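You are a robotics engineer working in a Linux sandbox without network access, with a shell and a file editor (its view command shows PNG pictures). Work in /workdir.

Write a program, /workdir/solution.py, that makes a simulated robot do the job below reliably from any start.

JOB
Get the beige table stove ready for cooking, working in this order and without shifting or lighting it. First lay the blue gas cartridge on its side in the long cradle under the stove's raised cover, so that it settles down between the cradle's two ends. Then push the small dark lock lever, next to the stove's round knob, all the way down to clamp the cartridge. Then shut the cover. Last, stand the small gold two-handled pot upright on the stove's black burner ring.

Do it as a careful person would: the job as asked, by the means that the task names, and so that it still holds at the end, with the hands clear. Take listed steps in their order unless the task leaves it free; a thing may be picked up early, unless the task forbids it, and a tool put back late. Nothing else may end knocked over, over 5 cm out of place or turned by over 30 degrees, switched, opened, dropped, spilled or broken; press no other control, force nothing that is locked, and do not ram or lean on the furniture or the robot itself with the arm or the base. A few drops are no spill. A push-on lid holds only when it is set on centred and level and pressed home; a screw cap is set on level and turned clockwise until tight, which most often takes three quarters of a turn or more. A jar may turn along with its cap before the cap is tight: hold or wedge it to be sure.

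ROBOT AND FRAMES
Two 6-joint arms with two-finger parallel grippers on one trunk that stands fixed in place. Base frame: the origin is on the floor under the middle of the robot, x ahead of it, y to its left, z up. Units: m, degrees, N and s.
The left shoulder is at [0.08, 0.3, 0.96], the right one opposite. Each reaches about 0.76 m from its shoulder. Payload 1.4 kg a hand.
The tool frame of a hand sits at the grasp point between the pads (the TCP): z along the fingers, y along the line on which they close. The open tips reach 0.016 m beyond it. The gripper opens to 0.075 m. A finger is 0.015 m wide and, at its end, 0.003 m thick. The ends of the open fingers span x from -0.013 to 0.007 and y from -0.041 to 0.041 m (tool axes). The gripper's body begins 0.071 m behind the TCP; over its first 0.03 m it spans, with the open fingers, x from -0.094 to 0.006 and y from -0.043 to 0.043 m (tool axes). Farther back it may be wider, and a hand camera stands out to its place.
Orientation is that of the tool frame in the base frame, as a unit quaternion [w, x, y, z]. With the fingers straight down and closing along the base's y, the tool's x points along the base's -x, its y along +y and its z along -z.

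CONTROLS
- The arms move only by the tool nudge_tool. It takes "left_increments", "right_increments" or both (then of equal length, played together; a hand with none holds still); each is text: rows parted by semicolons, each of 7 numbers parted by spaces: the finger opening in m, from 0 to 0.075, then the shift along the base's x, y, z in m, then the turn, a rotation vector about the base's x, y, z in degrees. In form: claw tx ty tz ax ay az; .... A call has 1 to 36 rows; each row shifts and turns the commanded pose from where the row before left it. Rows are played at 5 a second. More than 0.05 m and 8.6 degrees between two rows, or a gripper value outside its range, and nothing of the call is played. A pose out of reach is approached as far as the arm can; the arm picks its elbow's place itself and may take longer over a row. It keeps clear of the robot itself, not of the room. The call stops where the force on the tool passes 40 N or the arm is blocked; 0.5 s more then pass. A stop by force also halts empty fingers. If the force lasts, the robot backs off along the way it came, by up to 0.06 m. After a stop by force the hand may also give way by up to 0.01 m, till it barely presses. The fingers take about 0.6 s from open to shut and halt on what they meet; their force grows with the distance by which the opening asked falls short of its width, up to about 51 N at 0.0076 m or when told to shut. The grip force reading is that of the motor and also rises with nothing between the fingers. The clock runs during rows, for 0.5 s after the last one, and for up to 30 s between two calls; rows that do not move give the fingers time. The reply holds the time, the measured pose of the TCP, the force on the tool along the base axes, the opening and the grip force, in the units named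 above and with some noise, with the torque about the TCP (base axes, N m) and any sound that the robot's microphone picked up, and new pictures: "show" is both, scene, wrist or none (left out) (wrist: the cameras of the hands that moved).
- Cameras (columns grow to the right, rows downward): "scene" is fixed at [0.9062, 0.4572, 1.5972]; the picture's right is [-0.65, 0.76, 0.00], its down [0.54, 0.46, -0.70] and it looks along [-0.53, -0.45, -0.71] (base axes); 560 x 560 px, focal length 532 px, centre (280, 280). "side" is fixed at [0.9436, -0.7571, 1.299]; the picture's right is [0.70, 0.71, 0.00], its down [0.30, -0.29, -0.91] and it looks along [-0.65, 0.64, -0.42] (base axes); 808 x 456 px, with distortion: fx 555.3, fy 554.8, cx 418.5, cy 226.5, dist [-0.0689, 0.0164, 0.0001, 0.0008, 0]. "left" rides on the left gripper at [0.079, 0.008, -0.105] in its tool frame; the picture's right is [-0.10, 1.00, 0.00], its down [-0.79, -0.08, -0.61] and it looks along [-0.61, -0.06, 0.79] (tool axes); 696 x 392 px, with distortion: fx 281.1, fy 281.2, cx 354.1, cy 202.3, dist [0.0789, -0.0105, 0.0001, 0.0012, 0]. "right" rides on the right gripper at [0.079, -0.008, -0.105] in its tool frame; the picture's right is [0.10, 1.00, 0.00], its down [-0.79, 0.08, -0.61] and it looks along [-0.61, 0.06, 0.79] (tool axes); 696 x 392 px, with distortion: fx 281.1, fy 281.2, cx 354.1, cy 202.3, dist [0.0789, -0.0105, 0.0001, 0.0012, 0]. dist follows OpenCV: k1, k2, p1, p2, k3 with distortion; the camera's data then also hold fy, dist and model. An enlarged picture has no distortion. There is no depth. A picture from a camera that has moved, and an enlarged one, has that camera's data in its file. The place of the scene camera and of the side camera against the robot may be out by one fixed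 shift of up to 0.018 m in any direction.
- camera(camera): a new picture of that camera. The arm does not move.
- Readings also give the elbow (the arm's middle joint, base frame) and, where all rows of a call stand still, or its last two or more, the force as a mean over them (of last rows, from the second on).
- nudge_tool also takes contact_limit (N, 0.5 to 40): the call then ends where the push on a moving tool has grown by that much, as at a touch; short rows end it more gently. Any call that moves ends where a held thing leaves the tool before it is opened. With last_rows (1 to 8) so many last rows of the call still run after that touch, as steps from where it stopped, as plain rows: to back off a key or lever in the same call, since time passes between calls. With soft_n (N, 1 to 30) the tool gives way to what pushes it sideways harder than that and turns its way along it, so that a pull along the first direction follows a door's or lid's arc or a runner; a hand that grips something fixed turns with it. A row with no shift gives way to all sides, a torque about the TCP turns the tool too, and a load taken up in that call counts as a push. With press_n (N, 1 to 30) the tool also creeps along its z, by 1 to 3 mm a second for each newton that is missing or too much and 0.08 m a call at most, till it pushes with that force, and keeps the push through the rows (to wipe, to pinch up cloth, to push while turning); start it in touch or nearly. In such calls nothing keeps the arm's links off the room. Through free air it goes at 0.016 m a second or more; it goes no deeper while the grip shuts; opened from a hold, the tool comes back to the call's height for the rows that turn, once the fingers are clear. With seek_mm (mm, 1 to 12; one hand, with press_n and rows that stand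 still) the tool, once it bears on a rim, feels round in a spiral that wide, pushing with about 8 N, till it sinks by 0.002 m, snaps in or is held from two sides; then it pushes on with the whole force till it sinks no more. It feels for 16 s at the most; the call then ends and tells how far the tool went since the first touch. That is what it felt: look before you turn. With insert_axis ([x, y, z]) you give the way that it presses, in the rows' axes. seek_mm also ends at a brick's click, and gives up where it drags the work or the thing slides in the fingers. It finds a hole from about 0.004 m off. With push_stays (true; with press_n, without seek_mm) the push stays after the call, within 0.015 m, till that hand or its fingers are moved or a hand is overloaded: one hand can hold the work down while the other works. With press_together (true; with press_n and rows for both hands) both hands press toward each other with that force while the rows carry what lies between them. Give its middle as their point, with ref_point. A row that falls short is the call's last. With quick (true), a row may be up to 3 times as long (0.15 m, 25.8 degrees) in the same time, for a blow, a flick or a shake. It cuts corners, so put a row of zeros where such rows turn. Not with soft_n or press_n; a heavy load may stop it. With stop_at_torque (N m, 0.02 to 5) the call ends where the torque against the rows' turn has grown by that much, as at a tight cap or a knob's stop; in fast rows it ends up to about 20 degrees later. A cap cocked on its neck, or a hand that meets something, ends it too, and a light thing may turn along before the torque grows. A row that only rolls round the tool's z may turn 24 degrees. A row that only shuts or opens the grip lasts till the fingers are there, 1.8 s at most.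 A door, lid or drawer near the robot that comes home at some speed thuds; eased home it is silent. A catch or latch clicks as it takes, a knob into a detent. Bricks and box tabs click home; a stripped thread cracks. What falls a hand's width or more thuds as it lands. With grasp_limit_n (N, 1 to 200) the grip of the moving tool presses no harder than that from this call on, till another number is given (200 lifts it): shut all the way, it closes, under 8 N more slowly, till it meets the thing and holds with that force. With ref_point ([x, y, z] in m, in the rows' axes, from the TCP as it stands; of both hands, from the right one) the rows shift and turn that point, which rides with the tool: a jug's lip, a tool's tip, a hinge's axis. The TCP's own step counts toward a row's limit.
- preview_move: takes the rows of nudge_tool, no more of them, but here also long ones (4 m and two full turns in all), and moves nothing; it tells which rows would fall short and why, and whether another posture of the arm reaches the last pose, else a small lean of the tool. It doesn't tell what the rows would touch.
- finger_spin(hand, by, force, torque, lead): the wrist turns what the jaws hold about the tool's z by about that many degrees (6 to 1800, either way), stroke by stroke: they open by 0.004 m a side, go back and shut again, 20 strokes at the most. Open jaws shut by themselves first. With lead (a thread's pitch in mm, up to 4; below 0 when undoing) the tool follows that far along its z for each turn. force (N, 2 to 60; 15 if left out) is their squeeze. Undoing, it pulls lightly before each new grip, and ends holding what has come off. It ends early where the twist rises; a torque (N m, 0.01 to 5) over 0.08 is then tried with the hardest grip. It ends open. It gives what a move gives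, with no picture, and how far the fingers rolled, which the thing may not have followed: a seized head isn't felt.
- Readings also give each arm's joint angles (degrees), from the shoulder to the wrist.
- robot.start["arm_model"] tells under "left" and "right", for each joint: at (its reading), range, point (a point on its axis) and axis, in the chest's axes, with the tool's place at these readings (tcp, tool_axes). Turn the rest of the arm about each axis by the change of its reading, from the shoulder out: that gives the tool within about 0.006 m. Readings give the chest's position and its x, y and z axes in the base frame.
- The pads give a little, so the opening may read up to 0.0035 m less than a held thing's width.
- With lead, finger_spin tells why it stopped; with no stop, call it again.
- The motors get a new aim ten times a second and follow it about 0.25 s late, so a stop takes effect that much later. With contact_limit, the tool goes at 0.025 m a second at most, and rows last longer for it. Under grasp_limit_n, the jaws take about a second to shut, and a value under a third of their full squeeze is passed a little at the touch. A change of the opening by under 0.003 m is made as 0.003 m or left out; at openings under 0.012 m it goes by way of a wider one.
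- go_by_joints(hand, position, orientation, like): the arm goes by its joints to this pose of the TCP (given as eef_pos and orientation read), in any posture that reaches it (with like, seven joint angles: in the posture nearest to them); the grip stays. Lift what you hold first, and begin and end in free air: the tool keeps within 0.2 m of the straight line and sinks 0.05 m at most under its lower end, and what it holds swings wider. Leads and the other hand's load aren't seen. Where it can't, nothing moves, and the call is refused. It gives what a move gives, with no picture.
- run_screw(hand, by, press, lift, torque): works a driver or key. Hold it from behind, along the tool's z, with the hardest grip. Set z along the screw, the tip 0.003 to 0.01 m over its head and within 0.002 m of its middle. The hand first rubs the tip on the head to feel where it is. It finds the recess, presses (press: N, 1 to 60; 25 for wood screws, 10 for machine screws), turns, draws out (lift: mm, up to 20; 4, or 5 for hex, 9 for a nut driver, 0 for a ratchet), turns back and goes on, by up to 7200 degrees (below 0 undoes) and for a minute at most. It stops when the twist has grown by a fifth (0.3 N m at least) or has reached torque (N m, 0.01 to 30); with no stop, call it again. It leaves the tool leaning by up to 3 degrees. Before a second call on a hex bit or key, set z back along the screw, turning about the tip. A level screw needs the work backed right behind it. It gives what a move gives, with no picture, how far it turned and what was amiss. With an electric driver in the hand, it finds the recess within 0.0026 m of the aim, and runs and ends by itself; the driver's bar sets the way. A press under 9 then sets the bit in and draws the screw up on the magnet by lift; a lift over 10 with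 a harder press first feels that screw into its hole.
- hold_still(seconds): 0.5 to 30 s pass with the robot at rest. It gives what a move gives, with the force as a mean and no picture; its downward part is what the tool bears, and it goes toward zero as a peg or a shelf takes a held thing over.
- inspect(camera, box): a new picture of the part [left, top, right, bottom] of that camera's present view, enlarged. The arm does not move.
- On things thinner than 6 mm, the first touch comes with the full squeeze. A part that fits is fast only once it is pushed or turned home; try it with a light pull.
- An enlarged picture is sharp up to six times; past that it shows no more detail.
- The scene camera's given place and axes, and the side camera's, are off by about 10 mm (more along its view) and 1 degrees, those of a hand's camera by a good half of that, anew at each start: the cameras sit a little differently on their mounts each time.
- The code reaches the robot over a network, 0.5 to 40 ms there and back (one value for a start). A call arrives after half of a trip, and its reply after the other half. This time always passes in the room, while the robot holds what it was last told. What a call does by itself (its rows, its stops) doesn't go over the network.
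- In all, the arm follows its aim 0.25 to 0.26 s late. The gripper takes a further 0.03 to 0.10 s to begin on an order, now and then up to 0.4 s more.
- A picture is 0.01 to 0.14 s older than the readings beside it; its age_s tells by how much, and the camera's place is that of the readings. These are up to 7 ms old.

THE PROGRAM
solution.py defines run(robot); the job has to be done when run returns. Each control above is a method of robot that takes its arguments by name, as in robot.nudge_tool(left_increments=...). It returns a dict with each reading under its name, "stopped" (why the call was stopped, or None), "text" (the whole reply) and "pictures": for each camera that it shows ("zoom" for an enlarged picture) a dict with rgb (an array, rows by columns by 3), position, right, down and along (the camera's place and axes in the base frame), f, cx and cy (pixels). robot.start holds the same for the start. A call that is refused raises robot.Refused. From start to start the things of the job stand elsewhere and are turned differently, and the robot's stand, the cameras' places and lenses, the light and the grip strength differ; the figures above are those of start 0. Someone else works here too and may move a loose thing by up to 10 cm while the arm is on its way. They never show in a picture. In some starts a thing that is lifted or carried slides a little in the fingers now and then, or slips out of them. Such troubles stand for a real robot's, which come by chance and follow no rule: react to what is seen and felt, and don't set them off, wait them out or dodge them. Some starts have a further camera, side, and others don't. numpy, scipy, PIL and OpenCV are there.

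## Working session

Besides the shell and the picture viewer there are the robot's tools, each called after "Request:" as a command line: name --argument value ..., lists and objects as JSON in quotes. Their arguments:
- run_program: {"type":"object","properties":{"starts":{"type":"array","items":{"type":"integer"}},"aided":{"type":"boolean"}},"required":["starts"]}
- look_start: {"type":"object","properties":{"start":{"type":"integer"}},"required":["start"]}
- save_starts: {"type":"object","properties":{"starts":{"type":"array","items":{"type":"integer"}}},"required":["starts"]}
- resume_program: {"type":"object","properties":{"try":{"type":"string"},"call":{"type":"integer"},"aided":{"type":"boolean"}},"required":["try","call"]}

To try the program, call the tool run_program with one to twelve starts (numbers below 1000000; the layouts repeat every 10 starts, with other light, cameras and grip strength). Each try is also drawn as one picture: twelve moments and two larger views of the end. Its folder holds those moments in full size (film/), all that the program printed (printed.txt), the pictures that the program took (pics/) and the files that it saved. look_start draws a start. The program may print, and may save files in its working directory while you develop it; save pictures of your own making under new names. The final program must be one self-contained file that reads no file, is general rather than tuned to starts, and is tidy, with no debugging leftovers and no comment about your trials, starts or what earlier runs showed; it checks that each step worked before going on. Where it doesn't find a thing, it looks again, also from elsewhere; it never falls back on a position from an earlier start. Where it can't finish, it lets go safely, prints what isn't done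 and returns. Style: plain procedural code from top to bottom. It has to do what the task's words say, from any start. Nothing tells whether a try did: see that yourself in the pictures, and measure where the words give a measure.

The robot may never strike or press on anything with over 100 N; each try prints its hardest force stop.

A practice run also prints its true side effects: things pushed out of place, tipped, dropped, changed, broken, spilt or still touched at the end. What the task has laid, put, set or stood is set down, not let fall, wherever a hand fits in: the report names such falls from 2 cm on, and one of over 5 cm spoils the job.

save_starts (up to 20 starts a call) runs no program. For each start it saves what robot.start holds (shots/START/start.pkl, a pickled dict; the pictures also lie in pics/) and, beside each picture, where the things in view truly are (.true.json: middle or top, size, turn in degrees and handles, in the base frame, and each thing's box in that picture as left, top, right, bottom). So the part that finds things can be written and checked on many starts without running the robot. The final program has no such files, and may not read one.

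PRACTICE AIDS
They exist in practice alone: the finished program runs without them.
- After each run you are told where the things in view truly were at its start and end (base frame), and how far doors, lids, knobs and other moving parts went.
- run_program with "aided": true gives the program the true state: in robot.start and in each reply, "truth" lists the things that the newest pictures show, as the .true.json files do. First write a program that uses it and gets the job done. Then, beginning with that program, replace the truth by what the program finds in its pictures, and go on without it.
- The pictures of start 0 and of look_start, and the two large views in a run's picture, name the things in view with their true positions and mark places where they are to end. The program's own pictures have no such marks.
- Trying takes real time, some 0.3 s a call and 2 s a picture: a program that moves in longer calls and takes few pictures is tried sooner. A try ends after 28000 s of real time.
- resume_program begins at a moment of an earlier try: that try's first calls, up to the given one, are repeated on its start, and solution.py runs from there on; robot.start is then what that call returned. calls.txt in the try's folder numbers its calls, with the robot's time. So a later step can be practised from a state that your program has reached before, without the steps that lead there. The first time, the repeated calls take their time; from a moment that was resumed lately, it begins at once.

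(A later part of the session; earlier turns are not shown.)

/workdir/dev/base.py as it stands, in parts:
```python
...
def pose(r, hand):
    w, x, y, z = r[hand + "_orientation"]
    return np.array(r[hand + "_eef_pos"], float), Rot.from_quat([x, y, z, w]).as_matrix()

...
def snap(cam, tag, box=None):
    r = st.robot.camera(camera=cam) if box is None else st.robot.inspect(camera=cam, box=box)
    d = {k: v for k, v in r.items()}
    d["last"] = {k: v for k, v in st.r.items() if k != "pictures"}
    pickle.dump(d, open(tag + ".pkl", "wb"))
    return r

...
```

Request:
run_program --starts '[5,7]' --aided true

```text
start 5: the program ran to its end; ended at 20 s after 33 calls; force stops 0; side effects: none; picture: runs/003_start5/film.png
truly, at the start (base frame, m): gas cartridge middle [0.503, -0.29, 0.813], turned -130.0 degrees; cartridge bay top [0.533, -0.115, 0.796], turned -90.0 degrees; cartridge lock lever middle [0.375, -0.084, 0.834], slid to 0.0 (shut 0.0, open 0.028); cartridge cover middle [0.522, -0.203, 0.891], turned to 115.0 degrees (shut 0.0, open 115.0); small pot middle [0.459, 0.349, 0.818], turned 163.0 degrees; table stove ring top [0.522, 0.05, 0.895], turned -90.0 degrees; floor fan vanes middle [0.112, -0.736, 0.99], turned to 0.0 degrees (shut 0.0, open 180.0); table stove middle [0.522, 0.002, 0.837], turned -90.0 degrees; steel rice bowl middle [0.695, 0.435, 0.808], turned -90.0 degrees; rice measure middle [0.69, 0.57, 0.815], turned -90.0 degrees; table stove gas inlet middle [0.426, -0.115, 0.829], slid to -0.0 (shut 0.0, open 0.009); table stove knob middle [0.378, -0.13, 0.822], turned to 0.0 degrees (shut 0.0, open 150.0); rice cooker cook key middle [0.797, 0.48, 0.842], slid to -0.0 (shut 0.0, open 0.002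)
truly, at the end (base frame, m): gas cartridge middle [0.503, -0.29, 0.813], turned -130.0 degrees; cartridge bay top [0.533, -0.115, 0.796], turned -90.0 degrees; cartridge lock lever middle [0.375, -0.084, 0.834], slid to 0.0 (shut 0.0, open 0.028); cartridge cover middle [0.522, -0.203, 0.891], turned to 115.0 degrees (shut 0.0, open 115.0); small pot middle [0.459, 0.349, 0.818], turned 163.0 degrees; table stove ring top [0.522, 0.05, 0.895], turned -90.0 degrees; table stove middle [0.522, 0.002, 0.837], turned -90.0 degrees; table stove gas inlet middle [0.426, -0.115, 0.829], slid to -0.0 (shut 0.0, open 0.009); table stove knob middle [0.378, -0.13, 0.822], turned to 0.0 degrees (shut 0.0, open 150.0); cartridge clamp plate middle [0.644, -0.115, 0.825], slid to 0.0 (shut 0.0, open 0.028)
truly, parts that move: cartridge lock lever slides from 0 (shut) to 28 (open) mm: 0 at the start, 0 to 0 on the way, 0 at the end; cartridge cover turns from 0 (shut) to 115 (open) degrees: 115 at the start, 115 to 115 on the way, 115 at the end; floor fan vanes turns from 0 (shut) to 180 (open) degrees: 0 at the start, 0 to 0 on the way, 0 at the end; table stove gas inlet slides from 0 (shut) to 9 (open) mm: -0 at the start, -0 to -0 on the way, -0 at the end; table stove knob turns from 0 (shut) to 150 (open) degrees: 0 at the start, 0 to 0 on the way, 0 at the end; rice cooker cook key slides from 0 (shut) to 2 (open) mm: -0 at the start, -0 to -0 on the way, -0 at the end; cartridge clamp plate slides from 0 (shut) to 28 (open) mm: 0 at the start, 0 to 0 on the way, 0 at the end
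right line [ 0.294 -0.567  0.978] err mm [-0.1  0.8 -5.5] [ 0.6  0.6 -0.1] F [0.0, 1.2, -2.3] w 0.075 0.1 None
left line [0.398 0.3   0.976] err mm [-2.5 -0.5 -4.8] [ 0.   0.9 -0.1] F [-2.0, 0.7, -2.8] w 0.075 0.1 None
right to [ 0.27 -0.25  1.11] err mm [ 0.6 -0.6  5.6] [-0.1 -0.9  0. ] F [1.7, -2.8, 1.2] q [ 14.3 -21.9  92.1  79.2  92.4   3.6] None
left to [0.27 0.28 1.11] err mm [2.2 1.8 5.4] [-0.  -1.1  0.5] F [-0.6, 2.0, -0.1] q [  3.6 -22.8  92.7  79.2  87.1  -5. ] None
right to [ 0.352 -0.108  1.02 ] err mm [-4.1 -2.4  0.5] [-0.1  0.6  0.2] F [-4.6, -4.2, -5.1] q [33.3 13.8 78.8 75.3 97.9 32.3] None
right to [ 0.352 -0.088  0.92 ] err mm [4.4 2.  2.2] [-0.2 -0.9 -0.5] F [-0.4, -0.3, 1.6] q [34.8 21.  91.7 58.4 96.4 34.8] None
right to [ 0.442 -0.108  1.   ] err mm [-4.5  2.9 -3.2] [ 0.5  0.5 -0. ] F [-6.7, -3.7, -3.6] q [28.4 25.3 69.6 65.8 99.7 26.9] None
right to [ 0.522 -0.108  0.98 ] err mm [2.6 0.4 2.5] [-0.5 -0.3  0.1] F [-10.7, -6.4, -4.7] q [23.6 50.4 31.3 77.9 99.  21.8] None
right to [ 0.522 -0.108  0.92 ] err mm [-1.1 -1.8 -9.7] [-0.7  0.9 -0. ] F [-1.0, -0.1, 0.1] q [23.5 44.7 58.3 57.8 98.9 21.8] None
UNREACHABLE [ 0.522 -0.108  1.   ] None
UNREACHABLE [ 0.492 -0.128  1.01 ] None
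right to [ 0.27 -0.25  1.11] err mm [4.6 0.4 7.6] [ 0.8 -1.   0.1] F [1.0, 2.6, 1.7] q [ 13.5 -21.4  91.4  78.8  91.2   3.2] None
left to [0.442 0.102 1.02 ] err mm [-2.6  2.5 -0.1] [-0.2  0.5 -0.6] F [-5.8, 4.5, -4.0] q [27.6 22.3 69.5 63.7 92.6  6.5] None
UNREACHABLE [0.472 0.052 1.   ] None

start 7: the program ran to its end; ended at 25 s after 36 calls; force stops 0; side effects: none; picture: runs/003_start7/film.png
truly, at the start (base frame, m): gas cartridge middle [0.471, -0.29, 0.813], turned 125.0 degrees; cartridge bay top [0.483, -0.115, 0.796], turned -90.0 degrees; cartridge lock lever middle [0.325, -0.084, 0.834], slid to 0.0 (shut 0.0, open 0.028); cartridge cover middle [0.472, -0.203, 0.891], turned to 115.0 degrees (shut 0.0, open 115.0); small pot middle [0.384, 0.359, 0.818], turned 91.0 degrees; table stove ring top [0.472, 0.05, 0.895], turned -90.0 degrees; table stove knob middle [0.328, -0.13, 0.822], turned to 0.0 degrees (shut 0.0, open 150.0); table stove gas inlet middle [0.376, -0.115, 0.829], slid to -0.0 (shut 0.0, open 0.009); cartridge clamp plate middle [0.594, -0.115, 0.825], slid to 0.0 (shut 0.0, open 0.028); table stove middle [0.472, 0.002, 0.837], turned -90.0 degrees; steel rice bowl middle [0.645, 0.435, 0.808], turned -90.0 degrees; lettuce leaf middle [0.69, -0.38, 0.79], turned -10.0 degrees; chilli pouch middle [0.68, -0.19, 0.79], turned 0.0 degrees; kelp pouch middle [0.68, -0.19, 0.783], turned 0.0 degrees; basket middle [0.69, -0.435, 0.8], turned -90.0 degrees; lettuce leaf middle [0.691, -0.485, 0.787], turned -10.0 degrees
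truly, at the end (base frame, m): gas cartridge middle [0.471, -0.29, 0.813], turned 125.0 degrees; cartridge bay top [0.483, -0.115, 0.796], turned -90.0 degrees; cartridge lock lever middle [0.325, -0.084, 0.834], slid to 0.0 (shut 0.0, open 0.028); cartridge cover middle [0.472, -0.203, 0.891], turned to 115.0 degrees (shut 0.0, open 115.0); small pot middle [0.384, 0.359, 0.818], turned 91.0 degrees; table stove ring top [0.472, 0.05, 0.895], turned -90.0 degrees; table stove middle [0.472, 0.002, 0.837], turned -90.0 degrees; table stove gas inlet middle [0.376, -0.115, 0.829], slid to -0.0 (shut 0.0, open 0.009); table stove knob middle [0.328, -0.13, 0.822], turned to 0.0 degrees (shut 0.0, open 150.0); cartridge clamp plate middle [0.594, -0.115, 0.825], slid to 0.0 (shut 0.0, open 0.028); chilli pouch middle [0.68, -0.19, 0.79], turned 0.0 degrees; kelp pouch middle [0.68, -0.19, 0.783], turned 0.0 degrees
truly, parts that move: cartridge lock lever slides from 0 (shut) to 28 (open) mm: 0 at the start, 0 to 0 on the way, 0 at the end; cartridge cover turns from 0 (shut) to 115 (open) degrees: 115 at the start, 115 to 115 on the way, 115 at the end; table stove knob turns from 0 (shut) to 150 (open) degrees: 0 at the start, 0 to 0 on the way, 0 at the end; table stove gas inlet slides from 0 (shut) to 9 (open) mm: -0 at the start, -0 to -0 on the way, -0 at the end; cartridge clamp plate slides from 0 (shut) to 28 (open) mm: 0 at the start, 0 to 0 on the way, 0 at the end; rice cooker cook key slides from 0 (shut) to 2 (open) mm: -0 at the start, -0 to -0 on the way, -0 at the end
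right line [ 0.399 -0.301  0.976] err mm [-1.5  0.4 -4.2] [-0.   0.8  0.1] F [-4.5, -0.3, -3.7] w 0.075 0.1 None
left line [0.394 0.301 0.98 ] err mm [-0.5  0.2 -5.2] [-0.   0.9 -0. ] F [-2.1, 0.1, -1.8] w 0.075 0.1 None
right to [ 0.27 -0.25  1.11] err mm [ 1.  -2.4  5.5] [ 0.2 -0.7  0.2] F [-0.7, -1.4, 0.6] q [ 13.2 -22.   92.1  79.1  91.4   2.6] None
left to [0.27 0.28 1.11] err mm [2.9 1.1 6.5] [-0.2 -1.7  0.5] F [-0.1, -0.8, -0.4] q [  3.8 -23.1  92.8  78.8  87.1  -4.9] None
right to [ 0.302 -0.108  1.02 ] err mm [ 0.2 -2.7 -1.4] [-0.1  0.2 -0.1] F [-4.3, -5.0, -4.9] q [38.1  5.1 89.5 73.7 99.2 37.3] None
right to [ 0.302 -0.088  0.92 ] err mm [2.3 1.5 3.3] [ 0.  -0.9  0. ] F [-1.5, -2.2, 0.9] q [ 39.8  12.1 103.1  56.4  97.   39.3] None
right to [ 0.392 -0.108  1.   ] err mm [-1.4  3.8 -5.1] [0.4 0.5 0.3] F [-3.2, -2.2, -1.6] q [ 32.1  15.7  83.1  62.5 100.9  30.2] None
right to [ 0.472 -0.108  0.98 ] err mm [-0.9 -1.   2.8] [-0.1 -0.4 -0.5] F [-8.9, -3.8, -4.8] q [26.2 31.6 63.5 64.7 99.9 24.9] None
right to [ 0.472 -0.108  0.92 ] err mm [-0.9 -0.7  2.4] [-0.6  0.3 -0.1] F [0.9, 0.4, 1.5] q [26.3 32.  76.5 52.1 99.9 24.6] None
right to [ 0.472 -0.108  1.   ] err mm [-0.6 -0.1 -0.7] [-0.  -0.3  0.1] F [-8.5, -4.5, -4.9] q [26.2 32.8 57.7 69.3 99.6 24.4] None
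right to [ 0.442 -0.128  1.01 ] err mm [ 0.   0.5 -3.7] [-0.8 -0.1  0.2] F [-6.9, -1.8, -3.3] q [ 24.6  33.8  53.3  84.5  78.5 -54.9] None
right to [ 0.27 -0.25  1.11] err mm [-0.9  2.2 -1. ] [0.6 0.1 0.7] F [-0.4, 1.0, -0.9] q [ 14.3 -22.2  93.7  78.5  91.3   3.4] None
left to [0.392 0.102 1.02 ] err mm [-5.   0.9 -2.2] [ 0.   1.2 -0.6] F [-4.8, 3.8, -3.7] q [31.7 12.2 83.  61.2 94.1 10.4] None
left to [0.422 0.052 1.   ] err mm [1.  0.8 1.4] [ 0.  -0.6  0.5] F [-7.9, 5.4, -5.1] q [ 34.4  38.3  47.3  83.4  79.8 -44.3] None
```

```bash
cd /workdir; cat > dev/pk.py <<'E'
import sys,cv2,numpy as np,pickle,os
# usage: pk.py out cols scale pkls...
out,cols,sc=sys.argv[1],int(sys.argv[2]),float(sys.argv[3])
fs=[f for f in sys.argv[4:] if os.path.exists(f)]
ims=[list(pickle.load(open(f,'rb'))['pictures'].values())[0]['rgb'][...,::-1] for f in fs]
ims=[cv2.resize(i,None,fx=sc,fy=sc,interpolation=cv2.INTER_AREA if sc<1 else cv2.INTER_CUBIC) for i in ims]
H=max(i.shape[0] for i in ims);W=max(i.shape[1] for i in ims)
rows=(len(ims)+cols-1)//cols
M=np.zeros((rows*H,cols*W,3),np.uint8)
for k,(i,f) in enumerate(zip(ims,fs)):
    y,x=k//cols*H,k%cols*W
    M[y:y+i.shape[0],x:x+i.shape[1]]=i
    cv2.putText(M,f[-28:],(x+4,y+14),0,0.45,(0,255,0),1)
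cv2.imwrite(out,M)
E
cd runs/003_start7; python3 /workdir/dev/pk.py /workdir/v.png 2 1 r0.pkl r0z.pkl l0.pkl r2.pkl r3.pkl r5.pkl r6.pkl l2.pkl;  cd ..; python3 /workdir/dev/pk.py /workdir/w.png 2 1 003_start7/h_side.pkl 003_start7/i_side.pkl 003_start7/h_scene.pkl 003_start5/gb_scene.pkl
```

```text
(no output)
```

View /workdir/v.png

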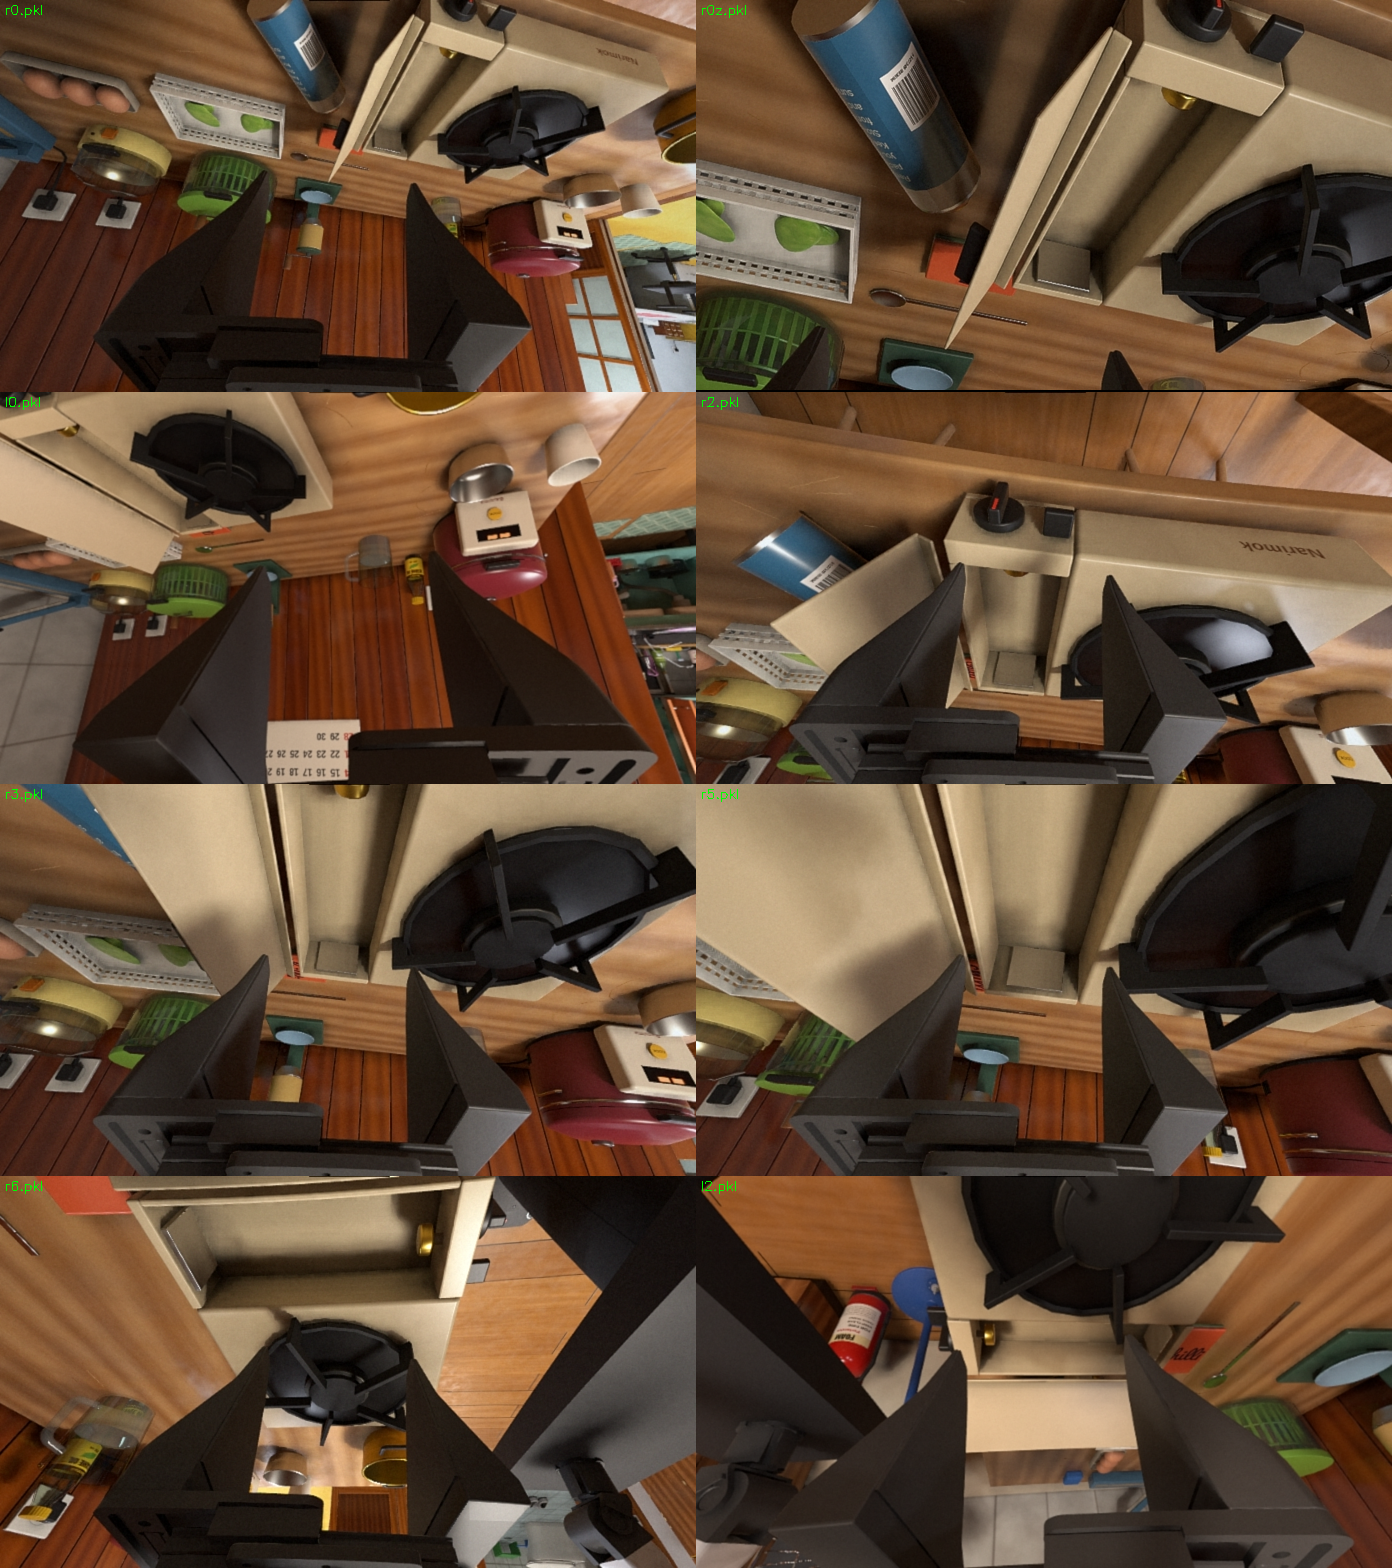

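View /workdir/w.png

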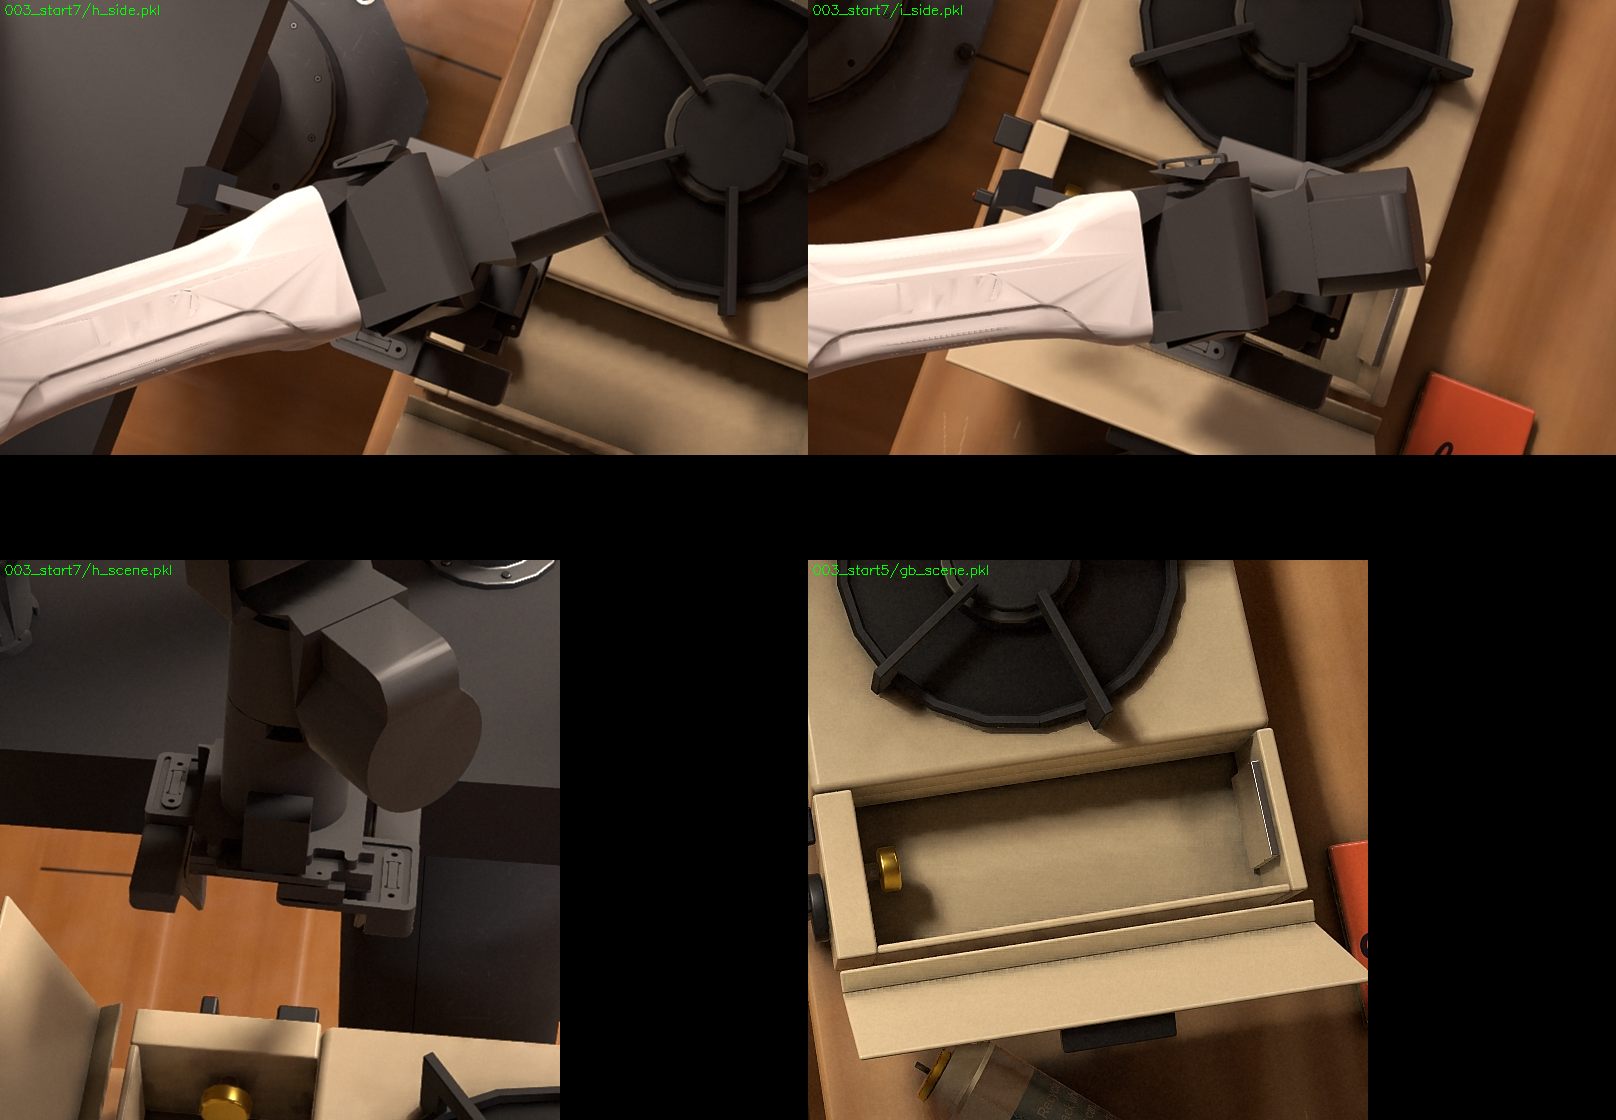

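```bash
cd /workdir; python3 - <<'E'
import pickle,numpy as np
for s in range(20):
    d=pickle.load(open(f'shots/{s}/start.pkl','rb'))
    o=[]
    for c,p in d['pictures'].items():
        o.append(f"{c}:{p['rgb'].shape[1]}x{p['rgb'].shape[0]} f{p['f']:.0f} {p.get('model','-')} k{p.get('dist',[0])[0]}")
    from scipy.spatial.transform import Rotation as Rot
    w,x,y,z=d['right_orientation'];R=Rot.from_quat([x,y,z,w]).as_matrix()
    p=d['pictures']['right']
    print(s,' | '.join(o), np.round(R.T@(p['position']-d['right_eef_pos']),3), np.round(R.T@p['along'],2))
E
cat > dev/cut.py <<'E'
import pickle,numpy as np,cv2
ims=[]
for s in range(12):
    d=pickle.load(open(f'shots/{s}/start.pkl','rb'))
    im=cv2.resize(d['pictures']['right']['rgb'],(464,261),interpolation=cv2.INTER_AREA); cv2.putText(im,str(s),(10,30),0,1,(0,255,0),2); ims.append(im)
cv2.imwrite('v.png',np.vstack([np.hstack(ims[i*3:i*3+3]) for i in range(4)])[...,::-1])
E
python3 dev/cut.py
```

```text
0 scene:560x560 f532 - k0 | right:696x392 f281 radial k0.0789 | left:696x392 f281 radial k0.0789 | side:808x456 f555 radial k-0.0689 [ 0.079 -0.008 -0.106] [-0.61  0.06  0.79]
1 scene:560x560 f525 - k0 | right:696x392 f281 radial k0.0789 | left:696x392 f281 radial k0.0789 | side:808x456 f484 radial k-0.0689 [ 0.079 -0.009 -0.106] [-0.61  0.06  0.79]
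2 scene:560x560 f640 - k0 | right:696x392 f281 radial k0.0789 | left:696x392 f281 radial k0.0789 | side:808x456 f590 radial k-0.0689 [ 0.079 -0.008 -0.105] [-0.61  0.06  0.79]
3 scene:560x560 f672 - k0 | right:696x392 f281 radial k0.0789 | left:696x392 f281 radial k0.0789 | side:808x456 f403 radial k-0.0689 [ 0.08  -0.007 -0.105] [-0.61  0.06  0.79]
4 scene:560x560 f606 - k0 | right:696x392 f281 radial k0.0789 | left:696x392 f281 radial k0.0789 | side:808x456 f472 radial k-0.0689 [ 0.08  -0.007 -0.106] [-0.61  0.06  0.79]
5 scene:560x560 f680 - k0 | right:696x392 f281 radial k0.0789 | left:696x392 f281 radial k0.0789 | side:808x456 f587 radial k-0.0689 [ 0.08  -0.008 -0.105] [-0.61  0.06  0.79]
6 scene:560x560 f581 - k0 | right:696x392 f281 radial k0.0789 | left:696x392 f281 radial k0.0789 | side:808x456 f590 radial k-0.0689 [ 0.079 -0.007 -0.106] [-0.61  0.06  0.79]
7 scene:560x560 f673 - k0 | right:696x392 f281 radial k0.0789 | left:696x392 f281 radial k0.0789 | side:808x456 f441 radial k-0.0689 [ 0.079 -0.007 -0.105] [-0.61  0.06  0.79]
8 scene:560x560 f676 - k0 | right:696x392 f281 radial k0.0789 | left:696x392 f281 radial k0.0789 | side:808x456 f577 radial k-0.0689 [ 0.079 -0.007 -0.105] [-0.61  0.06  0.79]
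9 scene:560x560 f650 - k0 | right:696x392 f281 radial k0.0789 | left:696x392 f281 radial k0.0789 | side:808x456 f590 radial k-0.0689 [ 0.078 -0.008 -0.105] [-0.61  0.06  0.79]
10 scene:560x560 f661 - k0 | right:696x392 f281 radial k0.0789 | left:696x392 f281 radial k0.0789 | side:808x456 f529 radial k-0.0689 [ 0.079 -0.007 -0.105] [-0.61  0.06  0.79]
11 scene:560x560 f520 - k0 | right:696x392 f281 radial k0.0789 | left:696x392 f281 radial k0.0789 | side:808x456 f590 radial k-0.0689 [ 0.079 -0.008 -0.105] [-0.61  0.06  0.79]
12 scene:560x560 f639 - k0 | right:696x392 f281 radial k0.0789 | left:696x392 f281 radial k0.0789 | side:808x456 f536 radial k-0.0689 [ 0.08  -0.008 -0.106] [-0.61  0.06  0.79]
13 scene:560x560 f602 - k0 | right:696x392 f281 radial k0.0789 | left:696x392 f281 radial k0.0789 | side:808x456 f489 radial k-0.0689 [ 0.079 -0.007 -0.105] [-0.61  0.06  0.79]
14 scene:560x560 f529 - k0 | right:696x392 f281 radial k0.0789 | left:696x392 f281 radial k0.0789 | side:808x456 f472 radial k-0.0689 [ 0.079 -0.007 -0.105] [-0.61  0.06  0.79]
15 scene:560x560 f664 - k0 | right:696x392 f281 radial k0.0789 | left:696x392 f281 radial k0.0789 | side:808x456 f590 radial k-0.0689 [ 0.079 -0.009 -0.105] [-0.61  0.06  0.79]
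16 scene:560x560 f609 - k0 | right:696x392 f281 radial k0.0789 | left:696x392 f281 radial k0.0789 | side:808x456 f496 radial k-0.0689 [ 0.079 -0.007 -0.105] [-0.61  0.06  0.79]
17 scene:560x560 f667 - k0 | right:696x392 f281 radial k0.0789 | left:696x392 f281 radial k0.0789 | side:808x456 f590 radial k-0.0689 [ 0.079 -0.008 -0.105] [-0.61  0.06  0.79]
18 scene:560x560 f691 - k0 | right:696x392 f281 radial k0.0789 | left:696x392 f281 radial k0.0789 | side:808x456 f511 radial k-0.0689 [ 0.079 -0.008 -0.105] [-0.61  0.06  0.79]
19 scene:560x560 f516 - k0 | right:696x392 f281 radial k0.0789 | left:696x392 f281 radial k0.0789 | side:808x456 f530 radial k-0.0689 [ 0.08  -0.008 -0.105] [-0.61  0.06  0.79]
```

View /workdir/v.png

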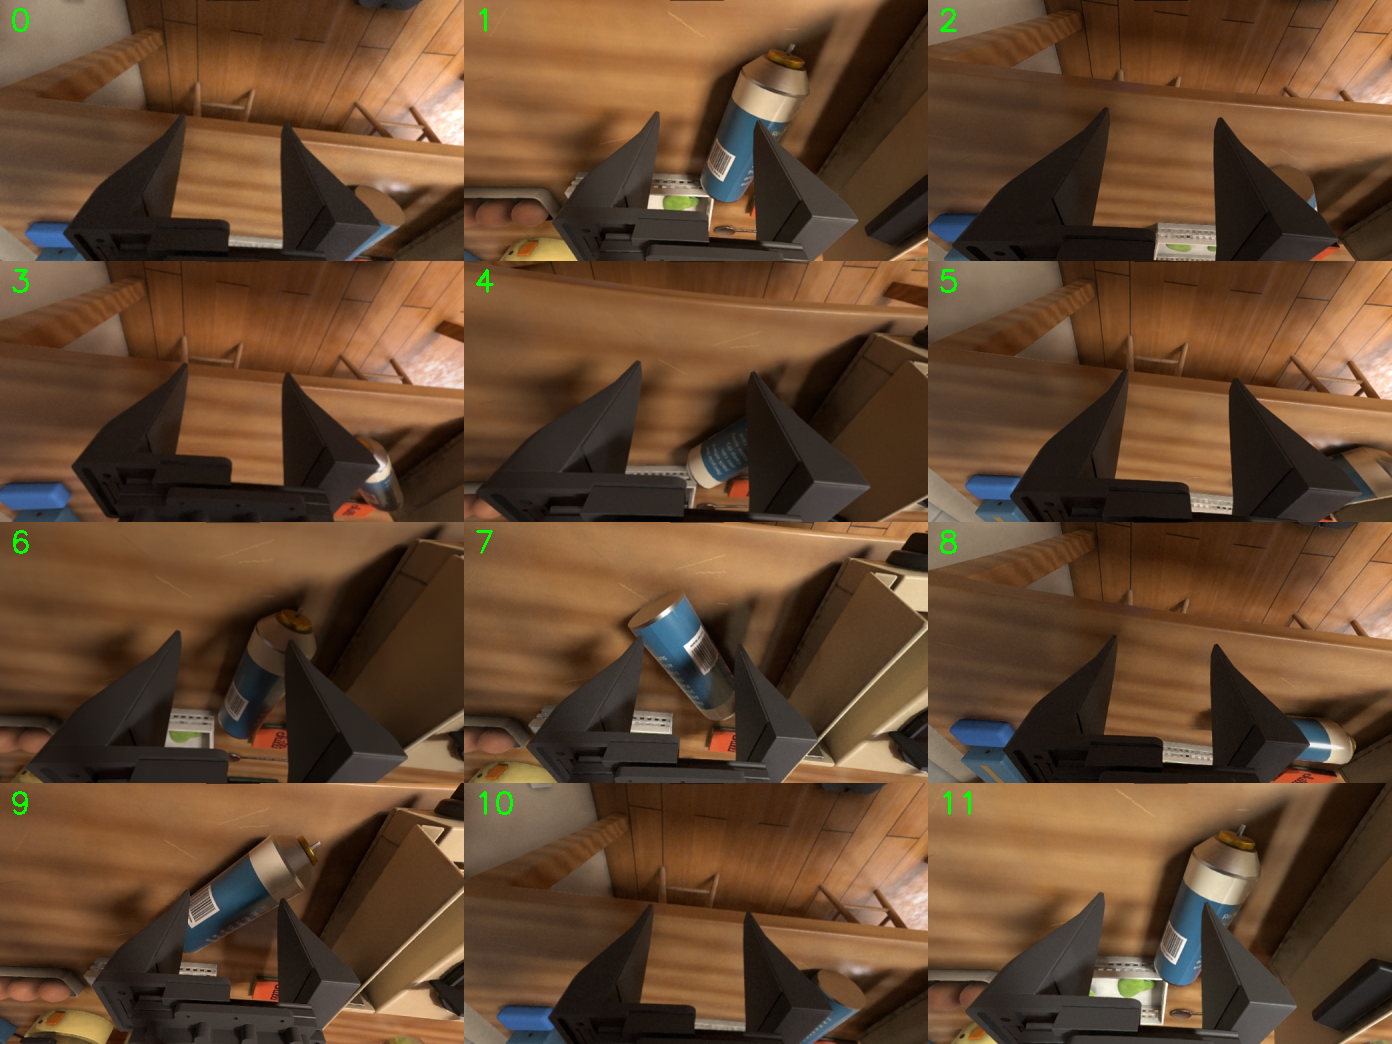

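```bash
cd /workdir; cat > dev/vis.py <<'E'
def turn(v):
    """Rotation matrix of a rotation vector in degrees."""
    return cv2.Rodrigues(np.radians(np.asarray(v, float)))[0]


def frame(R=np.eye(3), p=(0, 0, 0)):
    T = np.eye(4)
    T[:3, :3], T[:3, 3] = R, p
    return T


def apply(T, P):
    return np.asarray(P, float) @ T[:3, :3].T + T[:3, 3]


def solid(a, b, tone=0, drawn=True):
    """Convex body between two polygons. tone: -1 darker, +1 lighter than what is round it, 0 either."""
    a, b = np.array(a, float), np.array(b, float)
    n = len(a)
    mid = (a.mean(0) + b.mean(0)) / 2
    a2, b2 = np.roll(a, -1, 0), np.roll(b, -1, 0)
    normals = np.vstack([np.cross(a2 - a, b - a), np.cross(a[1] - a[0], a[2] - a[0]), np.cross(b[1] - b[0], b[2] - b[0])])
    anchors = np.vstack([a, a[0], b[0]])
    normals /= np.linalg.norm(normals, axis=1)[:, None]
    normals *= np.sign(((anchors - mid) * normals).sum(1))[:, None]
    i = np.arange(n)
    return {"normals": normals, "offsets": (normals * anchors).sum(1), "tone": tone, "drawn": drawn,
            "from": np.vstack([a, b, a]), "to": np.vstack([a2, b2, b]),
            "faces": np.c_[np.r_[i, i, i], np.r_[np.full(n, n), np.full(n, n + 1), (i - 1) % n]]}


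def block(x, y, z, T=np.eye(4), **kw):
    ring = [(x[0], y[0]), (x[1], y[0]), (x[1], y[1]), (x[0], y[1])]
    return solid(apply(T, [(u, v, z[0]) for u, v in ring]), apply(T, [(u, v, z[1]) for u, v in ring]), **kw)


def drum(r, z, T=np.eye(4), sides=32, **kw):
    t = np.arange(sides) * 2 * np.pi / sides
    ends = [apply(T, np.c_[ri * np.cos(t), ri * np.sin(t), np.full(sides, zi)]) for ri, zi in zip(r, z)]
    return solid(*ends, **kw)


def model(solids, spacing):
    """Points along the edges of the solids, with their directions and the two faces that meet there."""
    parts = []
    for k, s in enumerate(solids):
        if not s["drawn"]:
            continue
        d = s["to"] - s["from"]
        length = np.linalg.norm(d, axis=1)
        count = np.maximum(1, np.round(length / spacing)).astype(int)
        e = np.repeat(np.arange(len(d)), count)
        u = np.concatenate([(np.arange(c) + 0.5) / c for c in count])
        parts.append(np.c_[s["from"][e] + d[e] * u[:, None], (d / length[:, None])[e], s["normals"][s["faces"][e, 0]],
                           s["normals"][s["faces"][e, 1]], np.full(len(e), s["tone"]), (length / count / spacing)[e],
                           np.full(len(e), k)])
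    a = np.vstack(parts)
    return {"solids": solids, "P": a[:, :3], "T": a[:, 3:6], "N1": a[:, 6:9], "N2": a[:, 9:12], "tone": a[:, 12],
            "weight": np.minimum(a[:, 13], 1.0), "part": a[:, 14].astype(int)}


def hidden(solids, P, eye):
    """Which of the points are covered by one of the solids, seen from eye."""
    out = np.zeros(len(P), bool)
    for s in solids:
        gap = s["offsets"] - 2e-4 - P @ s["normals"].T
        rate = (eye - P) @ s["normals"].T
        t = gap / np.where(np.abs(rate) < 1e-12, 1e-12, rate)
        out |= np.maximum(np.where(rate < 0, t, 0).max(1), 0) < np.minimum(np.where(rate < 0, 1, t).min(1), 1)
    return out


def outline(m, eye, screens=()):
    """The model's edges that show from eye: points, directions, outward normals, tones and weights."""
    ray = eye - m["P"]
    ray /= np.linalg.norm(ray, axis=1)[:, None]
    c1, c2 = (ray * m["N1"]).sum(1), (ray * m["N2"]).sum(1)
    rim = (c1 > 0) != (c2 > 0)
    fold = (c1 > 0.1) & (c2 > 0.1) & ((m["N1"] * m["N2"]).sum(1) < 0.6) & (m["tone"] >= 0)
    i = np.flatnonzero(rim | fold)
    i = i[~hidden(list(m["solids"]) + list(screens), m["P"][i], eye)]
    return {"P": m["P"][i], "T": m["T"][i], "out": m["N1"][i] + m["N2"][i], "tone": m["tone"][i] * rim[i],
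            "weight": m["weight"][i] * np.where(rim[i], 1.0, 0.6), "i": i}


def prepare(pic):
    """A picture without distortion, as logarithms of the colours, with its camera's matrix and given pose."""
    K = np.array([[pic["f"], 0, pic["cx"] - 0.5], [0, pic.get("fy", pic["f"]), pic["cy"] - 0.5], [0, 0, 1]])
    rgb = np.ascontiguousarray(pic["rgb"])
    valid = np.ones(rgb.shape[:2], np.uint8)
    if "dist" in pic:
        maps = cv2.initUndistortRectifyMap(K, np.array(pic["dist"], float), None, K, rgb.shape[1::-1], cv2.CV_32FC1)
        rgb = cv2.remap(rgb, *maps, cv2.INTER_CUBIC, borderMode=cv2.BORDER_REPLICATE)
        valid = cv2.remap(valid, *maps, cv2.INTER_NEAREST)
    u, _, vt = np.linalg.svd(np.c_[pic["right"], pic["down"], pic["along"]])
    valid = cv2.erode(valid, np.ones((7, 7), np.uint8), borderValue=0)
    return {"rgb": rgb, "log": cv2.GaussianBlur(np.log(rgb.astype(np.float32) + 25), (0, 0), 0.7), "K": K,
            "pose": frame(u @ vt, pic["position"]), "valid": valid}


def project(v, P):
    """Pixels of points given in the camera's frame."""
    z = np.maximum(P[..., 2:], 1e-3)
    return P[..., :2] / z * np.diag(v["K"])[:2] + v["K"][:2, 2]


def inside(v, uv):
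    h, w = v["valid"].shape
    x, y = np.clip(np.rint(uv[..., 0]), 0, w - 1).astype(int), np.clip(np.rint(uv[..., 1]), 0, h - 1).astype(int)
    return v["valid"][y, x] > 0


def sample(image, uv):
    flat = uv.reshape(-1, uv.shape[-2], 2).astype(np.float32)
    return cv2.remap(image, flat[..., 0], flat[..., 1], cv2.INTER_LINEAR, borderMode=cv2.BORDER_REPLICATE)


def trace(v, o, T):
    """Pixels of an outline whose frame in the camera's is T, and unit normals there that point outward."""
    P = apply(T, o["P"])
    uv = project(v, P)
    t = project(v, P + 1e-4 * o["T"] @ T[:3, :3].T) - uv
    n = np.c_[t[:, 1], -t[:, 0]] / (np.linalg.norm(t, axis=1)[:, None] + 1e-12)
    n *= np.where(((project(v, P + 1e-4 * o["out"] @ T[:3, :3].T) - uv) * n).sum(1) < 0, -1, 1)[:, None]
    return uv, n, inside(v, uv) & (P[:, 2] > 0.02)


def find_edges(v, uv, n, tone, reach):
    """For each point the offset along its normal of the likeliest edge in the picture, and how clear that is."""
    s = np.arange(-reach - 2, reach + 3, dtype=float)
    line = uv[:, None] + s[None, :, None] * n[:, None]
    side = np.c_[-n[:, 1], n[:, 0]][:, None]
    colours = sum(sample(v["log"], line + k * side) for k in (-1.5, 0, 1.5)) / 3
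    g = (colours[:, 2:] - colours[:, :-2]) / 2
    grey = g.mean(2)
    size = np.sqrt(grey ** 2 + 4 * ((g - grey[..., None]) ** 2).mean(2))
    size = np.where(grey * tone[:, None] > 0, 0.2 * size, size)
    core = size[:, 1:-1]
    clear = np.where((core >= size[:, :-2]) & (core > size[:, 2:]), core / (core + 0.04), 0) * inside(v, line[:, 2:-2])
    k = (clear * np.exp(-0.5 * (s[2:-2] / (0.8 * reach)) ** 2)).argmax(1)
    i = np.arange(len(k))
    a, b, c = size[i, k], size[i, k + 1], size[i, k + 2]
    return s[k + 2] + np.clip(0.5 * (a - c) / np.minimum(a - 2 * b + c, -1e-9), -1, 1), clear[i, k]
E
cat > dev/geo.py <<'E'
G = dict(top=0.075, foot=0.008, split=-0.0715, half=0.135, left=0.1675, right=-0.1675, front=-0.113, rear=0.125, wall=-0.1625, floor=0.016,
  ring_r=0.098, ring_z=0.083, ring_y=0.048, prong_r=0.105, prong_z=0.115, prong_w=0.003, prong_lo=0.105, prong_in=0.03, leg=0.094,
  hub_r=0.036, hub_z=0.104, cov_x=0.133, cov_w=0.096, cov_h=0.018, cov_t=0.003, cov_0=0.0, grip_x=0.03, grip_a=0.07, grip_b=0.085, grip_h=0.012,
  lev_y=-0.086, lev_w=0.01, lev_x=-0.158, lev_z=0.054, lev_h=0.005, knob_y=-0.132, knob_z=0.042, knob_r=0.018, knob_x=-0.143, bar_x=-0.158, bar_w=0.004, bar_h=0.016,
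  in_r=0.012, in_a=-0.102, in_b=-0.094, in_z=0.049, pl_x=0.120, pl_w=0.027, pl_z=0.066, bay_y=-0.117, body_x=0.135, body_z=0.075)
def stove_solids(G, cover=115.0, lever=0.0):
    g = type("g", (), G)
    X = turn([0, 90, 0])
    ring = frame(p=(0, g.ring_y, 0))
    hinge = frame(turn([cover, 0, 0]), (0, -0.171, 0.075))
    S = [block((-g.body_x, g.body_x), (g.split, g.left), (g.foot, g.body_z)),
         block((-g.half, g.front), (g.right, g.split), (g.foot, g.top)),
         block((g.rear, g.half), (g.right, g.split), (g.foot, g.top)),
         block((g.front, g.rear), (g.right, g.wall), (g.foot, g.top)),
         block((g.front, g.rear), (g.wall, g.split), (g.foot, g.floor), drawn=False),
         drum((g.ring_r, g.ring_r), (g.body_z, g.ring_z), ring, 16, tone=-1),
         drum((g.hub_r, g.hub_r), (g.ring_z, g.hub_z), ring, 16, tone=-1, drawn=False),
         block((-g.cov_x, g.cov_x), (g.cov_0, g.cov_w), (g.cov_h, g.cov_h + g.cov_t), hinge),
         block((-g.cov_x, g.cov_x), (g.cov_0, g.cov_0 + g.cov_t), (0, g.cov_h), hinge),
         block((-g.grip_x, g.grip_x), (g.grip_a, g.grip_b), (g.cov_h + g.cov_t, g.cov_h + g.cov_t + g.grip_h), hinge, tone=-1),
         block((g.lev_x, -g.half), (g.lev_y - g.lev_w, g.lev_y + g.lev_w), (g.lev_z - g.lev_h - lever, g.lev_z + g.lev_h - lever), tone=-1),
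         drum((g.knob_r, g.knob_r), (g.knob_x, -g.half), frame(X, (0, g.knob_y, g.knob_z)), 16, tone=-1),
         block((g.bar_x, g.knob_x), (g.knob_y - g.bar_w, g.knob_y + g.bar_w), (g.knob_z - g.bar_h, g.knob_z + g.bar_h), tone=-1),
         drum((g.in_r, g.in_r), (g.in_a, g.in_b), frame(X, (0, g.bay_y, g.in_z)), 12),
         block((g.pl_x - lever, g.pl_x + 0.004 - lever), (g.bay_y - g.pl_w, g.bay_y + g.pl_w), (0.024, g.pl_z))]
    for k in range(5):
        T = ring @ frame(turn([0, 0, 72 * k]))
        S += [block((g.prong_in, g.prong_r), (-g.prong_w, g.prong_w), (g.prong_lo, g.prong_z), T, tone=-1),
              block((g.leg, g.prong_r), (-g.prong_w, g.prong_w), (g.body_z, g.prong_lo), T, tone=-1)]
    return S
E
cat > dev/util.py <<'E'
import glob, sys, os, json
for f in ('base','kin','vis','geo'): exec(open('/workdir/dev/%s.py'%f).read())
def load(f):
    d=pickle.load(open(f,'rb')); pic=list(d['pictures'].values())[0]; v=prepare(pic); v['d']=d; v['name']=f; return v
def draw(v,o,T,sc=2,col=(0,255,0),im=None):
    if im is None: im=cv2.resize(v['rgb'][...,::-1],None,fx=sc,fy=sc,interpolation=cv2.INTER_CUBIC)
    uv,n,ok=trace(v,o,T)
    for u,t in zip(uv[ok],o['tone'][ok]): cv2.circle(im,tuple(np.rint(((u+.5)*sc-.5)*8).astype(int).tolist()),7,col if t>=0 else (255,0,255),-1,cv2.LINE_AA,3)
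    return im
def tile(ims,cols,out='/workdir/v.png'):
    H=max(i.shape[0] for i in ims);W=max(i.shape[1] for i in ims); rows=(len(ims)+cols-1)//cols
    M=np.zeros((rows*H,cols*W,3),np.uint8)
    for k,i in enumerate(ims): M[k//cols*H:k//cols*H+i.shape[0],k%cols*W:k%cols*W+i.shape[1]]=i
    cv2.imwrite(out,M)
def delta(x): return frame(turn(x[3:6]),x[:3])
def fit6(v,m,T,reaches=(20,14,10,7,5,3,3),sig=(0.02,3.0)):
    T0=T; x=np.zeros(6); prior=np.r_[[1/sig[0]]*3,[1/sig[1]]*3]
    for reach in reaches:
        T=delta(x)@T0; o=outline(m,np.linalg.inv(T)[:3,3]); uv,n,ok=trace(v,o,T)
        o={k:a[ok] for k,a in o.items()}; uv,n=uv[ok],n[ok]
        d,c=find_edges(v,uv,n,o['tone'],reach); tgt=uv+n*d[:,None]
        res=lambda x:((project(v,apply(delta(x)@T0,o['P']))-tgt)*n).sum(1)
        for it in range(4):
            r=res(x); J=np.array([(res(x+e)-r)/e.sum() for e in np.diag([1e-5]*3+[1e-3]*3)]).T
            w=c*o['weight']/(1+(r/(0.3*reach))**2)*0.1
            x=x-np.linalg.solve(J.T@(J*w[:,None])+np.diag(prior**2),J.T@(w*r)+prior**2*x)
    return delta(x)@T0,o,(c*o['weight']*np.exp(-.5*(res(x)/1.0)**2)).sum()/o['weight'].sum()
def stoveT(v):
    for t in v['d']['truth']:
        if t['name']=='table stove': return frame(turn([0,0,t['yaw']+90]),[t['centre'][0],t['centre'][1],0.78])
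E
cat > dev/t2.py <<'E'
exec(open('/workdir/dev/util.py').read())
m=model(stove_solids(G),0.004)
ims=[]
for f in ['003_start5/g_scene','003_start5/gb_scene','003_start7/g_scene','003_start5/g_side']:
    v=load('runs/%s.pkl'%f); T=np.linalg.inv(v['pose'])@stoveT(v)
    T,o,s=fit6(v,m,T,(30,25,20,14,10,7,5,3,3)); print(f,s); ims.append(draw(v,o,T,1.4))
tile(ims,2)
E
python3 dev/t2.py
```

```text
Traceback (most recent call last):
  File "/workdir/dev/t2.py", line 5, in <module>
    v=load('runs/%s.pkl'%f); T=np.linalg.inv(v['pose'])@stoveT(v)
                               ~~~~~~~~~~~~~~~~~~~~~~~~^~~~~~~~~~
ValueError: matmul: Input operand 1 does not have enough dimensions (has 0, gufunc core with signature (n?,k),(k,m?)->(n?,m?) requires 1)
```

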